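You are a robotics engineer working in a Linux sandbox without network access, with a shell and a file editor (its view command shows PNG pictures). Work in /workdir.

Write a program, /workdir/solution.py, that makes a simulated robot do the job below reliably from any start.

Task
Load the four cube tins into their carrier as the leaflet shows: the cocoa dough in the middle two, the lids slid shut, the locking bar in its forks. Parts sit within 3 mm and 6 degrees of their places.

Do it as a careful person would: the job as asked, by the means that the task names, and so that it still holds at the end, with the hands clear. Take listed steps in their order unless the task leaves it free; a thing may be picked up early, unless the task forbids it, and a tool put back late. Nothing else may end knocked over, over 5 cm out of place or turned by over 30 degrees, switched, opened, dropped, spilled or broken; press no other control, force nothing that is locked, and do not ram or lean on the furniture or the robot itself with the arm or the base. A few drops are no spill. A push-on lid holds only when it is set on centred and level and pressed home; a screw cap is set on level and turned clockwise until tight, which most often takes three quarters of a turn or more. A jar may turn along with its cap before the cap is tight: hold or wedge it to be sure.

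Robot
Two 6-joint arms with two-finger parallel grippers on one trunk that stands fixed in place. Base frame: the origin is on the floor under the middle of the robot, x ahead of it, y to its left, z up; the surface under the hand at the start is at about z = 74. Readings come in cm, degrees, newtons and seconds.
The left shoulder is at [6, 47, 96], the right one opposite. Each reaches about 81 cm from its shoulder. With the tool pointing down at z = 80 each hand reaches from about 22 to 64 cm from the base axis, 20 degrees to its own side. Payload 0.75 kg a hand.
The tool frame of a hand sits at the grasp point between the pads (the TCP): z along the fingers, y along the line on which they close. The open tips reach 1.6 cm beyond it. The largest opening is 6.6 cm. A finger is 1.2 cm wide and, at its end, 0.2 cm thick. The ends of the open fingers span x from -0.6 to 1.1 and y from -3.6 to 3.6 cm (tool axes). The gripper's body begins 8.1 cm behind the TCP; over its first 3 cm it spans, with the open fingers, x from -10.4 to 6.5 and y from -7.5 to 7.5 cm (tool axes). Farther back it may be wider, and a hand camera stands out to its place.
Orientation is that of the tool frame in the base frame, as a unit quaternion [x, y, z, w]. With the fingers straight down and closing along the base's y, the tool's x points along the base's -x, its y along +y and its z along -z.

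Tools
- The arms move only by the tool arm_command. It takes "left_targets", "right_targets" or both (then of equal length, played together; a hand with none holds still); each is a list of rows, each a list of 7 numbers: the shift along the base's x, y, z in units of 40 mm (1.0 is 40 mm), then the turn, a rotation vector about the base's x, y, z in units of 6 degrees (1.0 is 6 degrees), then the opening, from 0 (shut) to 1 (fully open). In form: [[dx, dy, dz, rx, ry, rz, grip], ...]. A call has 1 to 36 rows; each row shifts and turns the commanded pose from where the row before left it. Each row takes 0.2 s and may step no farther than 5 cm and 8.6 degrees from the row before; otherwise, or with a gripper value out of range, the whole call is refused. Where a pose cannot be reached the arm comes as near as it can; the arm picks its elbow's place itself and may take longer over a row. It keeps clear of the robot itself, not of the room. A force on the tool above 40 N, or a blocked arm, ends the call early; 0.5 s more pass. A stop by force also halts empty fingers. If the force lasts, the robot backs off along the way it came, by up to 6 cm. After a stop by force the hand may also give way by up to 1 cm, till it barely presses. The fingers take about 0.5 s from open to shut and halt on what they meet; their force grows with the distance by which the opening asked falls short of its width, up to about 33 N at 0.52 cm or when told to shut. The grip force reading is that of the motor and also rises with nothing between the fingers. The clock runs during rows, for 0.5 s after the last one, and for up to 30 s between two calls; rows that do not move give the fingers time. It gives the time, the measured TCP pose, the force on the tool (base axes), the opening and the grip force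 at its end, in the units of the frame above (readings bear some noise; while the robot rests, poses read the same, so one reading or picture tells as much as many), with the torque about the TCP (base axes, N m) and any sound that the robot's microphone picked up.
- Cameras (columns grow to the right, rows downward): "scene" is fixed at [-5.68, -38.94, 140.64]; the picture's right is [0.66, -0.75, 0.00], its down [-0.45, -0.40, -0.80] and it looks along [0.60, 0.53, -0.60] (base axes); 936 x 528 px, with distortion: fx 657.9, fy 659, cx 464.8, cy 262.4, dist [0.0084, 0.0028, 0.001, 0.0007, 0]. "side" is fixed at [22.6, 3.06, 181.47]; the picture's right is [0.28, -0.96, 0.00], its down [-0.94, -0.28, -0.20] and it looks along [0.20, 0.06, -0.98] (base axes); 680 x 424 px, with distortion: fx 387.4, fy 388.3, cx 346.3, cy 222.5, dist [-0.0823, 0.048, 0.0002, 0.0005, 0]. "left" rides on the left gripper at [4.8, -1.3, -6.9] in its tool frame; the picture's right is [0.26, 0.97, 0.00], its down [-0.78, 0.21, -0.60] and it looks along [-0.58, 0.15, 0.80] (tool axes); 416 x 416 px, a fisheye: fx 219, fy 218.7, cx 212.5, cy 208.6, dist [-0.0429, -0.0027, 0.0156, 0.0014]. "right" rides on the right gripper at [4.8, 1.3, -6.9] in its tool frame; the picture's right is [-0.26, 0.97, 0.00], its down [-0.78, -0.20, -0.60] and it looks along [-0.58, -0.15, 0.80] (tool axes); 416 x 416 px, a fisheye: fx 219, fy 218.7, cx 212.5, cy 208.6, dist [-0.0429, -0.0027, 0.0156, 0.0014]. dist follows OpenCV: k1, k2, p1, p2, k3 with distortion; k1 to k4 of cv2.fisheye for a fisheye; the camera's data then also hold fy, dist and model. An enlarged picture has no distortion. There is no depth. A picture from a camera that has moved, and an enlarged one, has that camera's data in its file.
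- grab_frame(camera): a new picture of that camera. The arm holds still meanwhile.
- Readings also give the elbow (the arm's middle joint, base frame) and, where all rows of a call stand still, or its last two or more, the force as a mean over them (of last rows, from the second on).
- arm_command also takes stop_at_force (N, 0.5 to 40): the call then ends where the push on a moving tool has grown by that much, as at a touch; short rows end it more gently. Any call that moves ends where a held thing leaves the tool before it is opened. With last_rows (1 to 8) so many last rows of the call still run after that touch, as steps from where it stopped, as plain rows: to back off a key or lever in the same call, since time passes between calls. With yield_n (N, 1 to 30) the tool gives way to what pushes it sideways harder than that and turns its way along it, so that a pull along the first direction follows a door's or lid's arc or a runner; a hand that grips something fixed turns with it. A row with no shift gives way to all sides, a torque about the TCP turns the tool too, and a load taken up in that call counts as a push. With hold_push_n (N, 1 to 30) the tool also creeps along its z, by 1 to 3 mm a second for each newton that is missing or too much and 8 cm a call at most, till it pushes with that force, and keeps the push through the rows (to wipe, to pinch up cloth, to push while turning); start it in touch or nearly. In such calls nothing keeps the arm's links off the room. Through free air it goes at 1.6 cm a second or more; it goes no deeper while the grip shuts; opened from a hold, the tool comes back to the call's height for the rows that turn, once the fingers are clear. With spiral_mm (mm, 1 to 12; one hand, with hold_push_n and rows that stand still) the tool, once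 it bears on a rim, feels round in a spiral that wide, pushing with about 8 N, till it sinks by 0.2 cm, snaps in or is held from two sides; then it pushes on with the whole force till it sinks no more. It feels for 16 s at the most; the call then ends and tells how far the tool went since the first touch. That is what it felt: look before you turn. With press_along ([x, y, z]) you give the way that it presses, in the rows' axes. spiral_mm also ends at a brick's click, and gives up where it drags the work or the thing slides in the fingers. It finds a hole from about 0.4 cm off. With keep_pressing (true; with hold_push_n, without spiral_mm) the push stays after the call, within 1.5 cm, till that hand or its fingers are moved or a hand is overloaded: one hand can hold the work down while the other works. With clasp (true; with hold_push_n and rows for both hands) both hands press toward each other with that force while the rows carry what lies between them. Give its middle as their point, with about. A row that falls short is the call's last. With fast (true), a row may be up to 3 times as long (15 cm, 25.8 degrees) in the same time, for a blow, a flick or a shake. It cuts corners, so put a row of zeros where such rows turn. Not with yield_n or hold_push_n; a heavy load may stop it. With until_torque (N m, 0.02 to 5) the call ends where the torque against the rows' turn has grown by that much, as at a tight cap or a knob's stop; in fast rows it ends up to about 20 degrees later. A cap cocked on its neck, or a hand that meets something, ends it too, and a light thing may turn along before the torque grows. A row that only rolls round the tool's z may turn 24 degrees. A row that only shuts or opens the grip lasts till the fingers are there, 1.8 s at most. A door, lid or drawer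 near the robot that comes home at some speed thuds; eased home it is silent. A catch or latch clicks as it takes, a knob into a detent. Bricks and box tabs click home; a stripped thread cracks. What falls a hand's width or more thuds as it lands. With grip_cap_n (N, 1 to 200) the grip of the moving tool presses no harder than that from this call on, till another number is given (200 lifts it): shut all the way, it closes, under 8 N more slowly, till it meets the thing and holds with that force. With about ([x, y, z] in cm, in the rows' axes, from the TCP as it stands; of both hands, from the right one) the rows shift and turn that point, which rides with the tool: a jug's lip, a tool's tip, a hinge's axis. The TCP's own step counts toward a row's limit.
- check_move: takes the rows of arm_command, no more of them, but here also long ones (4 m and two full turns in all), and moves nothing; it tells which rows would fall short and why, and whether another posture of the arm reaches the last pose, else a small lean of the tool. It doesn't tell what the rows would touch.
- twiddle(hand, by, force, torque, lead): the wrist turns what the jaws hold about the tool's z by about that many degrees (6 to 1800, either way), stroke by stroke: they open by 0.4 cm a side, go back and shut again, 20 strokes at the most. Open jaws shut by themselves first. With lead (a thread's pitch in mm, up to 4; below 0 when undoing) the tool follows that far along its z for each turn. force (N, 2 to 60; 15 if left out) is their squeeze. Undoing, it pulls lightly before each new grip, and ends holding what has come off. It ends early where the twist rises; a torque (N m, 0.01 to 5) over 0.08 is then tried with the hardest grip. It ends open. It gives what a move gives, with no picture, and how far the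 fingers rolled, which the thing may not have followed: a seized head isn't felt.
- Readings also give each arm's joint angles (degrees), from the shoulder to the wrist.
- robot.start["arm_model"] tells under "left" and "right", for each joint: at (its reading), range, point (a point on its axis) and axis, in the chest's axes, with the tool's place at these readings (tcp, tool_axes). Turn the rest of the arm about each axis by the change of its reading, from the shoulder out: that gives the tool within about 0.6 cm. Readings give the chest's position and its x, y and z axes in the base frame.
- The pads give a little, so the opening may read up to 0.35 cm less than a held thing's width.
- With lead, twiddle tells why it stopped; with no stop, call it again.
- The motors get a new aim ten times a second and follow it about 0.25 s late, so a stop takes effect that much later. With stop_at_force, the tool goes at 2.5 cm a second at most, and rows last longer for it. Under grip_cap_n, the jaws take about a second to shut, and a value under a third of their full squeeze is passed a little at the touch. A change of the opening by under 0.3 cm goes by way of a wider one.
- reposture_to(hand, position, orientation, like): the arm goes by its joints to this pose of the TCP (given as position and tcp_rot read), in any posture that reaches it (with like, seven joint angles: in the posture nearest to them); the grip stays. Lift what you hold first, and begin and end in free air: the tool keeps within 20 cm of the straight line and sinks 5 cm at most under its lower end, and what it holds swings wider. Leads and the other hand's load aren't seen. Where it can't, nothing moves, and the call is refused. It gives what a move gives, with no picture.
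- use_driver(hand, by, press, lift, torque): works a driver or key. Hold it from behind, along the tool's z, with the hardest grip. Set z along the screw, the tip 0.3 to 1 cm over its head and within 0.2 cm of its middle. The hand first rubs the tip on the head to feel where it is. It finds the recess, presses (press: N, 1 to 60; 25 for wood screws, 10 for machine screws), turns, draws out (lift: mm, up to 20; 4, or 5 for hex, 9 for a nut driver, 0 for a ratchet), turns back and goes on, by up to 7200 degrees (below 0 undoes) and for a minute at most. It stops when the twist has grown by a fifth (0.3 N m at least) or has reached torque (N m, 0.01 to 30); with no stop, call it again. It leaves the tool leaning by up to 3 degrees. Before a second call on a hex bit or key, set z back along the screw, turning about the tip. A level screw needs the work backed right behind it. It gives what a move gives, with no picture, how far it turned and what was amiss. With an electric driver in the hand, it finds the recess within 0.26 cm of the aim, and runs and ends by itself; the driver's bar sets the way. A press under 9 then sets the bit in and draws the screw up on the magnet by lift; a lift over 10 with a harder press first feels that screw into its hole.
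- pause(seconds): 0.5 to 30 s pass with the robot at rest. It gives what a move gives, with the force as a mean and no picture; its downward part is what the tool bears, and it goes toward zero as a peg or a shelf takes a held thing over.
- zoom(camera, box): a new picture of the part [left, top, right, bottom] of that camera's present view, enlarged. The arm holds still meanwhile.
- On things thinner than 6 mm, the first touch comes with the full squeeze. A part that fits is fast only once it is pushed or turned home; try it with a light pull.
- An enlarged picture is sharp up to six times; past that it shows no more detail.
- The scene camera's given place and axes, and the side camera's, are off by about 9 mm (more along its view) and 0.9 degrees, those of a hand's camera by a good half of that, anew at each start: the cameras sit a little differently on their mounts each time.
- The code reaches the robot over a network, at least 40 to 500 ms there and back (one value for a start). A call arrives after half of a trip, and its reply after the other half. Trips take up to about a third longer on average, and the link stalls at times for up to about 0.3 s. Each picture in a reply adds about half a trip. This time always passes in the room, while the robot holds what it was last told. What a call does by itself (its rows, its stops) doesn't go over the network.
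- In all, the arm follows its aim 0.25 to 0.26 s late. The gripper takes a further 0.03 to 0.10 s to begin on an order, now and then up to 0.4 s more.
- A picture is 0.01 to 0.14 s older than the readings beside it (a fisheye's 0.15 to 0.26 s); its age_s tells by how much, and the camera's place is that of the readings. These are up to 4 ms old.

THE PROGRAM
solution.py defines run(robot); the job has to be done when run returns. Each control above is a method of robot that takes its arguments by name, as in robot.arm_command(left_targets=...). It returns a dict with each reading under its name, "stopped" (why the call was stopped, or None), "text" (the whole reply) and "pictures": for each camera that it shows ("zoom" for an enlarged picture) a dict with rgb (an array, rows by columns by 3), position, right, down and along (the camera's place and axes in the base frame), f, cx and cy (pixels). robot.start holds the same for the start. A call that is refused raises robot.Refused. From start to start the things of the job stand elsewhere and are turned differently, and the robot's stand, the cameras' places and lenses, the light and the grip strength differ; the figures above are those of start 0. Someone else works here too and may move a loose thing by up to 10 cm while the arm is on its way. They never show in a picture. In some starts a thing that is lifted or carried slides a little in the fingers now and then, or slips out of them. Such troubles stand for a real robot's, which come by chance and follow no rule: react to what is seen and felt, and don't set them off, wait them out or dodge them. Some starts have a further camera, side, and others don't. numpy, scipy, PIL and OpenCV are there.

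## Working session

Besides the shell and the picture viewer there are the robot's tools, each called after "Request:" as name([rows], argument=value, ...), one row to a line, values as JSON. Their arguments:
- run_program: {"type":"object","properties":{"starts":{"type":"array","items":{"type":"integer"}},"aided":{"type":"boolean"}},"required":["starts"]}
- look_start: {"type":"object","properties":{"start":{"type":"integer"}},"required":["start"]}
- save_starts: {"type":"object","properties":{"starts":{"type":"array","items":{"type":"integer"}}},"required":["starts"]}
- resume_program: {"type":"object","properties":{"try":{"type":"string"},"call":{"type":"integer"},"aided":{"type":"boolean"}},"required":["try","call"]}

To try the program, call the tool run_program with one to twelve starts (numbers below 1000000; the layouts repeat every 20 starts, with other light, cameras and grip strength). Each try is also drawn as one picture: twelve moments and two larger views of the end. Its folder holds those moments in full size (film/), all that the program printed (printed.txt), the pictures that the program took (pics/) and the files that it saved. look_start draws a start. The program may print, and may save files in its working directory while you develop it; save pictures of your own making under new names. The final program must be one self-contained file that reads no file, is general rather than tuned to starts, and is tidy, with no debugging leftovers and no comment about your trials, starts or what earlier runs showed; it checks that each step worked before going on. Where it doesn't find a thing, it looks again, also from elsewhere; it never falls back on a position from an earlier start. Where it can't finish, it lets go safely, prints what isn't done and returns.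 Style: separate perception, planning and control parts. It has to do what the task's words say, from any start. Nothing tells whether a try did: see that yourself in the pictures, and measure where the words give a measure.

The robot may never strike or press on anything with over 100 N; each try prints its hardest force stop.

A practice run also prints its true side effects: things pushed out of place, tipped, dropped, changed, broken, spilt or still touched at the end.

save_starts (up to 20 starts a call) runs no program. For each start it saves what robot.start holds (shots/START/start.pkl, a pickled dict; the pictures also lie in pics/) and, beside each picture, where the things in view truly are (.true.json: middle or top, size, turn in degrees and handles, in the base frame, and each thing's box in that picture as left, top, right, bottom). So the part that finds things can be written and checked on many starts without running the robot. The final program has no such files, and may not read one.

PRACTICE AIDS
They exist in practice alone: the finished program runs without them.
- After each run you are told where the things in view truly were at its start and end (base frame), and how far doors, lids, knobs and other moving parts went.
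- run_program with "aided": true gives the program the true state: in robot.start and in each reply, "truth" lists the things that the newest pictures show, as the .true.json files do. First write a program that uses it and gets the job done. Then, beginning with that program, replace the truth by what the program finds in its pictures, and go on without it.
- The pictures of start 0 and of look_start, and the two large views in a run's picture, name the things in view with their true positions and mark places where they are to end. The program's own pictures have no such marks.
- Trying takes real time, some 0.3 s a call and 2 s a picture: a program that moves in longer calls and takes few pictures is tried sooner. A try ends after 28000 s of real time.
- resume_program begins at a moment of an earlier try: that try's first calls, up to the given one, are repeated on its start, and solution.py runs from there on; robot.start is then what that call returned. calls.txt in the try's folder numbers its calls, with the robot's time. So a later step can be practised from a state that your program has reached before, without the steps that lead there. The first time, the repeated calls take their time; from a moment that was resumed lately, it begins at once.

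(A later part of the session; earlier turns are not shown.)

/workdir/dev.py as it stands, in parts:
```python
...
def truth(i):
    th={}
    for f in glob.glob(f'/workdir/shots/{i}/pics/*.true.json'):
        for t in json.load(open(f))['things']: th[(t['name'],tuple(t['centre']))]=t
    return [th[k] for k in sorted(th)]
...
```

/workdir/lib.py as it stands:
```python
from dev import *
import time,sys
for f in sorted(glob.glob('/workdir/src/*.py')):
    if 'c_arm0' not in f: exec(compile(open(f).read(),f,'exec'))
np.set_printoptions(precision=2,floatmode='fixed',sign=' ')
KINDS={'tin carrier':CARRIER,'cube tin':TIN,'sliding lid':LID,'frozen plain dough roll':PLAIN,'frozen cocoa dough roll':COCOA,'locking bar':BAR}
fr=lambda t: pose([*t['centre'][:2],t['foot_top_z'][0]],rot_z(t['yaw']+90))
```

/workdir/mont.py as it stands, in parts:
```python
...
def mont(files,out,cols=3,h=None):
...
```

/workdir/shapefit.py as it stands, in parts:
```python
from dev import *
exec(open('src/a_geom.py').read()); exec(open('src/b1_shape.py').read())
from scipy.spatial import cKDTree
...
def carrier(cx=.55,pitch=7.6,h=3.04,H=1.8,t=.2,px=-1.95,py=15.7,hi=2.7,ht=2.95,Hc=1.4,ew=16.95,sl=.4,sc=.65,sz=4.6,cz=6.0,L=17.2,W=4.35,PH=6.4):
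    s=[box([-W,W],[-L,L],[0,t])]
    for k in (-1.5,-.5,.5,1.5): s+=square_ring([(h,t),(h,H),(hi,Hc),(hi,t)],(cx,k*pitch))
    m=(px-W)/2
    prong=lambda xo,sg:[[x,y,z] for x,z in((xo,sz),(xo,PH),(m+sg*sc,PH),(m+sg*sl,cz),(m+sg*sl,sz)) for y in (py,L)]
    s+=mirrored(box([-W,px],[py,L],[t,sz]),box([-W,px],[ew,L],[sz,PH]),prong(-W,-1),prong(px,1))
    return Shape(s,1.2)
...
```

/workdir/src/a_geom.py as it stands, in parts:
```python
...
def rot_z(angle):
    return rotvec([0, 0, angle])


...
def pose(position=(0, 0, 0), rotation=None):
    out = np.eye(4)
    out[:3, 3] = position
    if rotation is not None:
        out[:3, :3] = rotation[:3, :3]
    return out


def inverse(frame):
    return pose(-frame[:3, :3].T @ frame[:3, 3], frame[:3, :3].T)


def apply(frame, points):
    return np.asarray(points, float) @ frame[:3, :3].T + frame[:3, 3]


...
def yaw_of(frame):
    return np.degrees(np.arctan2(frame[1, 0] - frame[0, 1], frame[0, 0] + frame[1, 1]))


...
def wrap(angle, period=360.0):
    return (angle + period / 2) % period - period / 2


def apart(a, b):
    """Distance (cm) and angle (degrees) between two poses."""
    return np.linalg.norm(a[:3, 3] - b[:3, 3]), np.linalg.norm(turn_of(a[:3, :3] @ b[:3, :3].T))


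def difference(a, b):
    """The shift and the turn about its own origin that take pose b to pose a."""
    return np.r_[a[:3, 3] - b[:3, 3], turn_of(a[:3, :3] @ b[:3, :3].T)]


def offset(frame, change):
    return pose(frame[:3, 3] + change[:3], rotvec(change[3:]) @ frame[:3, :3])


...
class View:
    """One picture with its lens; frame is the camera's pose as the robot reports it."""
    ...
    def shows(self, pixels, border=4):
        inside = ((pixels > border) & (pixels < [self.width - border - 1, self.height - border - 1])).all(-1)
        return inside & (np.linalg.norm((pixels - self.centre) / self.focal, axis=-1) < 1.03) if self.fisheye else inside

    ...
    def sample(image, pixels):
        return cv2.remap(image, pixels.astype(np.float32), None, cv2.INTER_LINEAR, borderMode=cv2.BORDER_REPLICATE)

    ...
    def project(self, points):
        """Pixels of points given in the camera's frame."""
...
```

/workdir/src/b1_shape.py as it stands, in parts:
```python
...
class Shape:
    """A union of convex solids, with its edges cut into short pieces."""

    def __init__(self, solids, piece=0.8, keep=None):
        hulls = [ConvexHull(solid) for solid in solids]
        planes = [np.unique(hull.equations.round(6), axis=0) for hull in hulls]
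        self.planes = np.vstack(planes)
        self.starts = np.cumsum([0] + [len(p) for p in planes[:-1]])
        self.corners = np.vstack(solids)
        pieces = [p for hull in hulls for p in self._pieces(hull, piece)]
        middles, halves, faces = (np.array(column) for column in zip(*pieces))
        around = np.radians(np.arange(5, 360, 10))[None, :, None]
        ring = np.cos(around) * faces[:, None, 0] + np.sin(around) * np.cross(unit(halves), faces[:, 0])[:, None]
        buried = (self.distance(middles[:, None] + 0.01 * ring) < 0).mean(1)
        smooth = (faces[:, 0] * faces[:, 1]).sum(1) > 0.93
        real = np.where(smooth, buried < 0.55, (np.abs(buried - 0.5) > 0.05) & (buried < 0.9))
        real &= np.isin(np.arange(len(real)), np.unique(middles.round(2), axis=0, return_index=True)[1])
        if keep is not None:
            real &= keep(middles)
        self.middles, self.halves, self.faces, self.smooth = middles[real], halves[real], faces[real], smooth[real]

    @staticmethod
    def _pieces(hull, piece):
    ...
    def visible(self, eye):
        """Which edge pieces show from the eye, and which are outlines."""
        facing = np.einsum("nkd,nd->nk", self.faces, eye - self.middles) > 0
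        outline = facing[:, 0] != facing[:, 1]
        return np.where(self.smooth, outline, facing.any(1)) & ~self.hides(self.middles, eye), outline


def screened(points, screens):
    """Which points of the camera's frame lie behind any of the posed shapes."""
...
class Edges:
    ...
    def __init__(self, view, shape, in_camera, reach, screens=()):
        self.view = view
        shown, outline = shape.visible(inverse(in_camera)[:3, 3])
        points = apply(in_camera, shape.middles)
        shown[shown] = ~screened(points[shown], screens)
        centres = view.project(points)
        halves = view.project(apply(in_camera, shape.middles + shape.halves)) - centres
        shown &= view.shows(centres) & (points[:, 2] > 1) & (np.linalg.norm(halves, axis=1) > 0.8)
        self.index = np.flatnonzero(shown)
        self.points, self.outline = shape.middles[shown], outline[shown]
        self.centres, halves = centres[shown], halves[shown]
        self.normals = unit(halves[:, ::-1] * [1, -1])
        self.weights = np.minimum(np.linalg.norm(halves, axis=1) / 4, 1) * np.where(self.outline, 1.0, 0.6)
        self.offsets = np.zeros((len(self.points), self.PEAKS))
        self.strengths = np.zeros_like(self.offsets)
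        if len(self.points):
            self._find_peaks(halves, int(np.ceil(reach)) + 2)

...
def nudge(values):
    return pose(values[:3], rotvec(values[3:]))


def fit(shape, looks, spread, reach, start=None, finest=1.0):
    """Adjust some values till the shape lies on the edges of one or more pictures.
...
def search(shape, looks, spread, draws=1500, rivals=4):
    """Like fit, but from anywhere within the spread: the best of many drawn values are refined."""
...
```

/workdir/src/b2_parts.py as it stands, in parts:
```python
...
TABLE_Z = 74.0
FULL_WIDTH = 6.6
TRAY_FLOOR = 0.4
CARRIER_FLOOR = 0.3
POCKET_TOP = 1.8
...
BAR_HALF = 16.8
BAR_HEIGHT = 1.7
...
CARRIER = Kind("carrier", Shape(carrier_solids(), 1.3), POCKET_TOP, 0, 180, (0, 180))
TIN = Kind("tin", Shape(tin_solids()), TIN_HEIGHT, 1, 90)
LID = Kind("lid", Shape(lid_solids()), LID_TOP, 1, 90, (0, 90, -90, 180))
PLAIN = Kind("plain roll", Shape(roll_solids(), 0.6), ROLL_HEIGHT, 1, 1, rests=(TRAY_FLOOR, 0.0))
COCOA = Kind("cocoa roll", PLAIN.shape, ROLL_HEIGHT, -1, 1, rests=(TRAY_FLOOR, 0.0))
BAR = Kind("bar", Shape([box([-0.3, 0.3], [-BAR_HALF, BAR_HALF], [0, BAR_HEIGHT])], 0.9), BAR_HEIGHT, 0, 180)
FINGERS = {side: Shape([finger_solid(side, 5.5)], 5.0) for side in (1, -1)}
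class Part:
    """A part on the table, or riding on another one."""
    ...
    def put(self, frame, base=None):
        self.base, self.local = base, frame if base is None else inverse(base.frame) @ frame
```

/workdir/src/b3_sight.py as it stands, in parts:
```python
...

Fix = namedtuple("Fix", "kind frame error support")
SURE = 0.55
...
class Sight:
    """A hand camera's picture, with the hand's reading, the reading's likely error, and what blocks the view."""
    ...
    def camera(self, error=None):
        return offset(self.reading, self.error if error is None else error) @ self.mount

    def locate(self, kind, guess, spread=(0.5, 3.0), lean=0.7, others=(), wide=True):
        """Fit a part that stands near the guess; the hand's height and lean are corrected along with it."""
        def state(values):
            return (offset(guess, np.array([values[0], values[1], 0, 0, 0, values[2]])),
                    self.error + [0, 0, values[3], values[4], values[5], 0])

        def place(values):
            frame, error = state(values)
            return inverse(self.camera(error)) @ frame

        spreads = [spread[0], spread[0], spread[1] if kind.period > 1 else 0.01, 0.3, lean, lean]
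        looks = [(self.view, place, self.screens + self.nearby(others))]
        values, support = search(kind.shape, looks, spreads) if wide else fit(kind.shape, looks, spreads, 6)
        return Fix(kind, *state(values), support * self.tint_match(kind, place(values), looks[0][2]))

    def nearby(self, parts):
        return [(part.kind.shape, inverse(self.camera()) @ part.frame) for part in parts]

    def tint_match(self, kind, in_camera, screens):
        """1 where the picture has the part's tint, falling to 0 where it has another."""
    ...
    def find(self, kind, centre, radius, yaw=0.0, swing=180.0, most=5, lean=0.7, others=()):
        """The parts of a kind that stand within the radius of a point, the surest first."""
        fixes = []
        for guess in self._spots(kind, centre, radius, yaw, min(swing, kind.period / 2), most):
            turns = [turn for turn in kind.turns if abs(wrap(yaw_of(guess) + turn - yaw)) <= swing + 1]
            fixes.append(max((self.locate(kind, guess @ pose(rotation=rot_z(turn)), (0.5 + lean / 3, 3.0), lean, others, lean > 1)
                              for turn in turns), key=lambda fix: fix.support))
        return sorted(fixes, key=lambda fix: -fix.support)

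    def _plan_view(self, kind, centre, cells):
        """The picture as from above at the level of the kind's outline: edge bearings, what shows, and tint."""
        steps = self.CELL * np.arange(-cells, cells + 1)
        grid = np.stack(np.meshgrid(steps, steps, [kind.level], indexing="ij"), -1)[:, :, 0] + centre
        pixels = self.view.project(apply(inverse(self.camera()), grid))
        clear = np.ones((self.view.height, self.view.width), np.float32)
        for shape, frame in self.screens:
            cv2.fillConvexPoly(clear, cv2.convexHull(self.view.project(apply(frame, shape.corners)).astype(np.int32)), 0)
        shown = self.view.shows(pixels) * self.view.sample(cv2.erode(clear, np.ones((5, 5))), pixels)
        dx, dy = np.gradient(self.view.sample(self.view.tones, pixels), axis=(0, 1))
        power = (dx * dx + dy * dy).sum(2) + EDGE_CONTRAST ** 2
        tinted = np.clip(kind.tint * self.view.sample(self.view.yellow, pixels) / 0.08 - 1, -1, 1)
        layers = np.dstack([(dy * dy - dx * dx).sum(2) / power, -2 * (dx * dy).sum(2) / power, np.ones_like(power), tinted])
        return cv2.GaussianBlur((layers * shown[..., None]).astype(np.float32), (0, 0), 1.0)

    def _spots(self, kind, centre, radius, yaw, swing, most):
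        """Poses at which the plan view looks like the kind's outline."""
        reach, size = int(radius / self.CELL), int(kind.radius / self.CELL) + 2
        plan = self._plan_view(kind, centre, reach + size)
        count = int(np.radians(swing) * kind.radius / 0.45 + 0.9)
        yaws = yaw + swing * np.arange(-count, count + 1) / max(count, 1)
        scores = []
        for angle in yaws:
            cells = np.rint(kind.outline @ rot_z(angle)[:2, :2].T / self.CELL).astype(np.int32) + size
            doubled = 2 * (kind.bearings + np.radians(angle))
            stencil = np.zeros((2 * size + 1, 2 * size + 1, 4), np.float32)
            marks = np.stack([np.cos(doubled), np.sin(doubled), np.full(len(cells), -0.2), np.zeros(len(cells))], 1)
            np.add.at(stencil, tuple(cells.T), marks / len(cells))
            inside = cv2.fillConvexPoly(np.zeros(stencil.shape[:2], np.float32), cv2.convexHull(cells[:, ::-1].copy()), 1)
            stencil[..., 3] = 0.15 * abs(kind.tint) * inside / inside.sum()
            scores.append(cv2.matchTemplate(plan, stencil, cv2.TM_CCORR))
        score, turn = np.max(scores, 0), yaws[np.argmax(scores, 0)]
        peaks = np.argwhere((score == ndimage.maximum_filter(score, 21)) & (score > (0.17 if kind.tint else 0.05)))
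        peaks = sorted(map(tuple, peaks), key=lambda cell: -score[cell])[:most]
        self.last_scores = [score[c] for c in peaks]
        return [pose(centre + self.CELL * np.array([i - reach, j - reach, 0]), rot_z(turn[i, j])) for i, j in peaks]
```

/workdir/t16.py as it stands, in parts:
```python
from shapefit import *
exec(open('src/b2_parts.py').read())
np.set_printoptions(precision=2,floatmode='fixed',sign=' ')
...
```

```bash
cd /workdir && python3 - <<'EOF'
s=open('src/b1_shape.py').read()
s=s.replace('''    """A union of convex solids, with its edges cut into short pieces."""

    def __init__(self, solids, piece=0.8, keep=None):''','''    """A union of convex solids, with its edges cut into short pieces; worth weighs the pieces by their places."""

    def __init__(self, solids, piece=0.8, worth=lambda middles: np.ones(len(middles))):''')
s=s.replace('''        if keep is not None:
            real &= keep(middles)
''','''        real &= worth(middles) > 0
''').replace('''faces[real], smooth[real]
''','''faces[real], smooth[real]
        self.worth = worth(self.middles)
''').replace('''        self.corners = np.vstack(solids)
''','''        self.corners = np.vstack(solids)
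        self.bounds = np.array([(np.min(solid, 0), np.max(solid, 0)) for solid in solids])
''').replace("np.where(self.outline, 1.0, 0.6)","np.where(self.outline, 1.0, 0.6) * shape.worth[shown]")
open('src/b1_shape.py','w').write(s)
s=open('src/b2_parts.py').read()
s=s.replace('''[0, BAR_HEIGHT])], 0.9), BAR_HEIGHT, 0, 180)''','''[0, BAR_HEIGHT])], 0.9,
                        lambda middles: np.where(np.abs(middles[:, 1]) > BAR_HALF - 0.1, 5.0, 1.0)), BAR_HEIGHT, 0, 180)''')
open('src/b2_parts.py','w').write(s)
s=open('src/b3_sight.py').read()
s=s.replace('"kind frame error support"','"kind frame error support shown"')
s=s.replace('''        return Fix(kind, *state(values), support * self.tint_match(kind, place(values), looks[0][2]))
''','''        return Fix(kind, *state(values), support * self.tint_match(kind, place(values), looks[0][2]),
                   self.share_shown(kind, place(values), looks[0][2]))

    def grasped(self, kind, hold):
        """Where a part lies in the tool frame; it is taken to have slid only if that fits clearly better."""
        def place(values):
            return inverse(self.mount) @ pose(TIP) @ nudge(values) @ pose(-TIP) @ hold

        looks = [(self.view, place, self.screens[:2])]
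        values, support = fit(kind.shape, looks, [0.15, 0.1, 0.15, 0.7, 0.7, 0.7], 6)
        slid, rival = search(kind.shape, looks, [0.4, 0.15, 0.4, 2, 7, 2])
        if rival > support + 0.05:
            values, support = slid, rival
        return self.mount @ place(values), support * self.tint_match(kind, place(values), self.screens[:2])

    def share_shown(self, kind, in_camera, screens):
        points = apply(in_camera, kind.shape.middles[kind.shape.visible(inverse(in_camera)[:3, 3])[0]])
        return (self.view.shows(self.view.project(points)) & ~screened(points, screens)).mean()

    def uncovered(self, screens):
        """A mask of the picture without the outlines of the posed shapes."""
        clear = np.ones((self.view.height, self.view.width), np.float32)
        for shape, frame in screens:
            for solid in shape.solids:
                cv2.fillConvexPoly(clear, cv2.convexHull(self.view.project(apply(frame, solid)).astype(np.int32)), 0)
        return cv2.erode(clear, np.ones((5, 5)))

    def bare(self, points, parts):
        """Which points of a grid on the table show its wood or lie behind one of the parts."""
        pixels = self.view.project(apply(inverse(self.camera()), points))
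        shown = self.view.shows(pixels) & (self.view.sample(self.uncovered(self.screens), pixels) > 0.5)
        tones = self.view.sample(self.view.tones, pixels)
        red = tones[..., 0] - tones[..., 1]
        wood = (red > np.percentile(red[shown], 60) - 0.07) & (np.abs(self.view.sample(self.view.yellow, pixels)) < 0.12)
        return shown & (wood | (self.view.sample(self.uncovered(self.nearby(parts)), pixels) < 0.5))
''')
s=s.replace("min(swing, kind.period / 2), most):","min(swing, kind.period / 2), most, others):")
s=s.replace("def _plan_view(self, kind, centre, cells):","def _plan_view(self, kind, centre, cells, others):")
s=s.replace('''        clear = np.ones((self.view.height, self.view.width), np.float32)
        for shape, frame in self.screens:
            cv2.fillConvexPoly(clear, cv2.convexHull(self.view.project(apply(frame, shape.corners)).astype(np.int32)), 0)
        shown = self.view.shows(pixels) * self.view.sample(cv2.erode(clear, np.ones((5, 5))), pixels)
''','''        taller = [part for part in others if part.frame[2, 3] + part.kind.level > centre[2] + kind.level]
        shown = self.view.shows(pixels) * self.view.sample(self.uncovered(self.screens + self.nearby(taller)), pixels)
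''')
s=s.replace("yaw, swing, most):","yaw, swing, most, others):").replace("centre, reach + size)","centre, reach + size, others)")
s=s.replace("        self.last_scores = [score[c] for c in peaks]\n","").replace("(0.17 if kind.tint else 0.05)","(0.25 if kind.tint else 0.05)")
open('src/b3_sight.py','w').write(s)
s=open('src/b1_shape.py').read()
s=s.replace("        self.corners = np.vstack(solids)\n","        self.solids, self.corners = solids, np.vstack(solids)\n")
open('src/b1_shape.py','w').write(s)
s=open('src/b2_parts.py').read()
s=s.replace("FULL_WIDTH = 6.6\n","FULL_WIDTH = 6.6\nTIP = np.array([0.44, 0, 1.6])\n")
open('src/b2_parts.py','w').write(s)
EOF
cat > src/b4_survey.py <<'EOF'


# ----------------------------------------------------------------------------
# The whole table, from several pictures
# ----------------------------------------------------------------------------

STOCK = {TIN: 4, PLAIN: 2, COCOA: 2, LID: 4, BAR: 1}
TABLE_CELL = 0.5
TABLE_GRID = np.stack(np.meshgrid(np.arange(24, 80, TABLE_CELL), np.arange(-32, 76, TABLE_CELL), [TABLE_Z],
                                  indexing="ij"), -1)[:, :, 0]


class World:
    """What is known of the table: the carrier, the parts in it, the loose parts, and where the wood is bare."""

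    def __init__(self):
        self.carrier = None
        self.loaded, self.loose = [], []
        self.room = None

    def parts(self, *but):
        return [part for part in [self.carrier, *self.loaded, *self.loose] if part not in but]

    def around(self, part, *but):
        """The parts that may hide some of this one."""
        return [other for other in self.parts(part, *but)
                if apart(other.frame, part.frame)[0] < other.kind.radius + part.kind.radius + 5]

    def missing(self):
        known = [part.kind for part in self.loaded + self.loose]
        return [kind for kind, count in STOCK.items() if known.count(kind) < count]

    def spot_carrier(self, sight):
        """The carrier's fix in a picture from a hand whose lean is not known yet, or None."""
        if self.carrier is None:
            fixes = sight.find(CARRIER, below(sight), 22, 0, 30, 3, 3.0)
        else:
            frame = self.carrier.frame
            fixes = sight.find(CARRIER, frame[:3, 3], 13, yaw_of(frame), 15, 3, 3.0)
        return next((fix for fix in fixes if fix.support > 0.66 and fix.shown > 0.3), None)

    def anchor(self, sights):
        """Place the carrier so that the hand's path as seen from it matches the path as read."""
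        seen = [(sight, fix) for sight in sights for fix in [self.spot_carrier(sight)] if fix]
        while len(seen) > 1:
            read = np.array([sight.reading[:2, 3] for sight, _ in seen]) @ [1, 1j]
            local = np.array([(inverse(fix.frame) @ sight.reading)[:2, 3] for sight, fix in seen]) @ [1, 1j]
            turn = np.angle(np.vdot(local - local.mean(), read - read.mean()))
            origins = read - local * np.exp(1j * turn)
            misses = np.abs(origins - origins.mean())
            if misses.max() < 0.9:
                self.carrier = self.carrier or Part(CARRIER, None)
                self.carrier.put(pose([origins.mean().real, origins.mean().imag, TABLE_Z], rot_z(np.degrees(turn))))
                return self.align(sights, seen)
            del seen[misses.argmax()]
        return None

    def align(self, sights, seen):
        """Correct each picture's hand by the carrier in it; gives the hand's usual error."""
        errors = {sight: difference(self.carrier.frame @ inverse(fix.frame) @ offset(sight.reading, fix.error), sight.reading)
                  for sight, fix in seen}
        usual = np.mean(list(errors.values()), 0)
        for sight in sights:
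            sight.error = errors.get(sight, usual)
        return usual

    def take_stock(self, sights):
        """Find the loose parts. Tall ones come first, since what they cover cannot be another part."""
        self.loose = []
        for kind in self.missing():
            rivals = []
            for sight in sights:
                rivals += sight.find(kind, below(sight) + [0, 0, kind.rests[0]], 20, 0, 35 if kind is BAR else 180,
                                     STOCK[kind] + 1, 0.3, self.parts())
            if kind is BAR:
                rivals = [self.cross_check(fix, sights) for fix in rivals]
            for fix in sorted(rivals, key=lambda fix: -fix.support * (0.5 + fix.shown)):
                alone = all(apart(fix.frame, part.frame)[0] > 3 for part in self.loose + self.loaded)
                if fix.support > SURE and fix.shown > 0.6 and alone and kind in self.missing():
                    self.loose.append(Part(kind, fix.frame))
        bare = np.any([sight.bare(TABLE_GRID, self.parts()) for sight in sights], 0)
        self.room = TABLE_CELL * ndimage.distance_transform_edt(np.pad(ndimage.median_filter(bare, 5)[1:-1, 1:-1], 1))

    def cross_check(self, fix, sights):
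        """Fit a part anew to all the pictures that show most of it."""
        def frame_of(values):
            return fix.frame @ pose([values[0], values[1], 0], rot_z(values[2]))

        looks = [(sight.view, lambda values, sight=sight: inverse(sight.camera()) @ frame_of(values),
                  sight.screens + sight.nearby(self.parts())) for sight in sights]
        shares = [sight.share_shown(fix.kind, look[1](np.zeros(3)), look[2]) for sight, look in zip(sights, looks)]
        looks = [look for look, share in zip(looks, shares) if share >= 0.7 * max(shares)]
        values, support = search(fix.kind.shape, looks, [0.3, 1.5, 1.0], rivals=2)
        return fix._replace(frame=frame_of(values), support=support, shown=max(shares))


def below(sight):
    """The middle of the stretch of table that a survey picture shows."""
    return np.r_[sight.reading[:2, 3] + [3, 0], TABLE_Z]
EOF
cat > t18.py <<'EOF'
from lib import *
D=pickle.load(open('survey.pkl','rb')); ims=[]
for n,log in D.items():
    tr=[t for t in truth(n) if t['name'] in KINDS]; t0=time.time()
    SS=[Sight(View(l['pic']),l['M'],l['reading'],np.zeros(6),[(FINGERS[s],pose([0,s*l['width']/2,0])) for s in(1,-1)]) for l in log]
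    W=World(); e=W.anchor(SS[:5]); e2=W.align(SS[5:],[(s,f) for s in SS[5:] for f in [W.spot_carrier(s)] if f]); t1=time.time()
    W.take_stock(SS); print(n,e,e2,[k.name for k in W.missing()],round(t1-t0),round(time.time()-t1))
    G=[fr(t) for t in tr if t['name']=='tin carrier'][0]@inverse(W.carrier.frame); print('  yaw err',yaw_of(G))
    for p in W.loose:
        F=G@p.frame; t=min((t for t in tr if KINDS[t['name']] is p.kind),key=lambda t:apart(fr(t),F)[0]); d=difference(F,fr(t))
        if np.abs(d[:2]).max()>.25 or (p.kind.period>1 and abs(wrap(d[5],p.kind.period*len(p.kind.turns)))>1.5): print('  ',p.kind.name,d[[0,1,5]])
    ims.append(np.dstack([np.clip(W.room*50,0,255).astype(np.uint8)[::-1,::-1]]*3))
mont(ims,'pics/m.png',3,224)
EOF
time python3 t18.py
```

```text
2 [-0.00 -0.00  0.37  1.16  0.39 -0.11] [ 0.89 -0.15  0.08 -3.16 -0.13 -1.11] [] 6 12
  yaw err -1.2602976781935937
   tin [ 0.80 -0.05 -0.35]
   tin [ 0.76  0.21 -0.02]
   tin [ 1.00 -0.09 -0.65]
   tin [ 0.82  0.28  0.38]
   plain roll [ 0.61  0.31  5.74]
   cocoa roll [  -0.27    0.58 -134.26]
   cocoa roll [ -0.12   0.33 -64.26]
   lid [-0.74  0.44 -1.05]
   lid [-0.42  0.74 -0.89]
   lid [-0.59  0.42 -0.26]
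15 [-0.00  0.00  0.06  1.79  2.64 -4.17] [ 0.78 -0.41  0.16 -2.03 -1.94  0.30] [] 5 12
  yaw err -0.43577116171419783
   tin [ 0.27  0.26 -0.71]
   tin [ 0.46  1.19  0.34]
   tin [ 0.62  1.25  0.25]
   tin [ 0.46  1.15  0.44]
   plain roll [  0.36   1.70  11.56]
   cocoa roll [   0.41    0.12 -128.44]
   cocoa roll [  0.36   0.15 -58.44]
   lid [ 0.33  0.01  0.63]
   lid [ 0.38  0.14 -0.13]
   bar [-29.81   6.65 -18.70]
10 [ 0.00  0.00  0.30 -1.02 -0.08 -0.55] [ 0.85 -0.22  0.02 -0.64  0.77  0.30] [] 5 12
  yaw err -0.9920961240373892
   tin [ 0.37  0.07  0.90]
   tin [ 0.30  0.17  0.76]
   tin [ 0.29  0.11  0.26]
   plain roll [  0.05   0.32  13.01]
   cocoa roll [  -0.18    0.26 -126.99]
   lid [ 0.33  0.04  0.06]
   lid [ 0.37  0.05 -0.22]
12 [ 0.00 -0.00  0.39  1.12 -1.46 -3.80] [ 0.49  0.18  0.23 -2.60 -1.27  1.21] [] 5 12
  yaw err -0.5849275078583894
   tin [ 0.32 -0.51 -0.11]
   tin [ 0.30 -0.36 -0.17]
   tin [ 0.27 -0.26  1.24]
   tin [ 0.41 -0.45  0.27]
   lid [-0.23  0.29  0.18]
   lid [-0.38  0.04 -0.81]
   lid [-0.58  0.01 -0.88]
3 [-0.00 -0.00  0.32  2.96 -1.03 -4.95] [ 0.32 -0.11  0.19 -0.29  0.16  1.23] [] 6 12
  yaw err -0.8563486907877704
   tin [ 1.28  0.16 -1.17]
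   tin [ 0.93  0.06  0.61]
   tin [ 0.81  0.19 -0.36]
   tin [ 0.77 -0.05  0.99]
   lid [ 0.34 -0.05  0.56]
   lid [ 0.26 -0.15 -0.02]
   lid [ 0.31  0.04  0.97]
7 [ 0.00 -0.00  0.23 -1.16  0.61  0.03] [ 0.02 -0.02 -0.00  2.97  1.43 -2.27] [] 5 11
  yaw err -0.29544298152480547
   tin [ 0.36  0.19 -0.30]
   lid [-0.22  0.29  0.66]
   lid [ 0.07  0.25  0.27]
   lid [-0.08  0.25  0.80]
   lid [ 0.04  0.25 -0.89]
real	1m43.457s
user	1m59.444s
sys	0m0.240s
```

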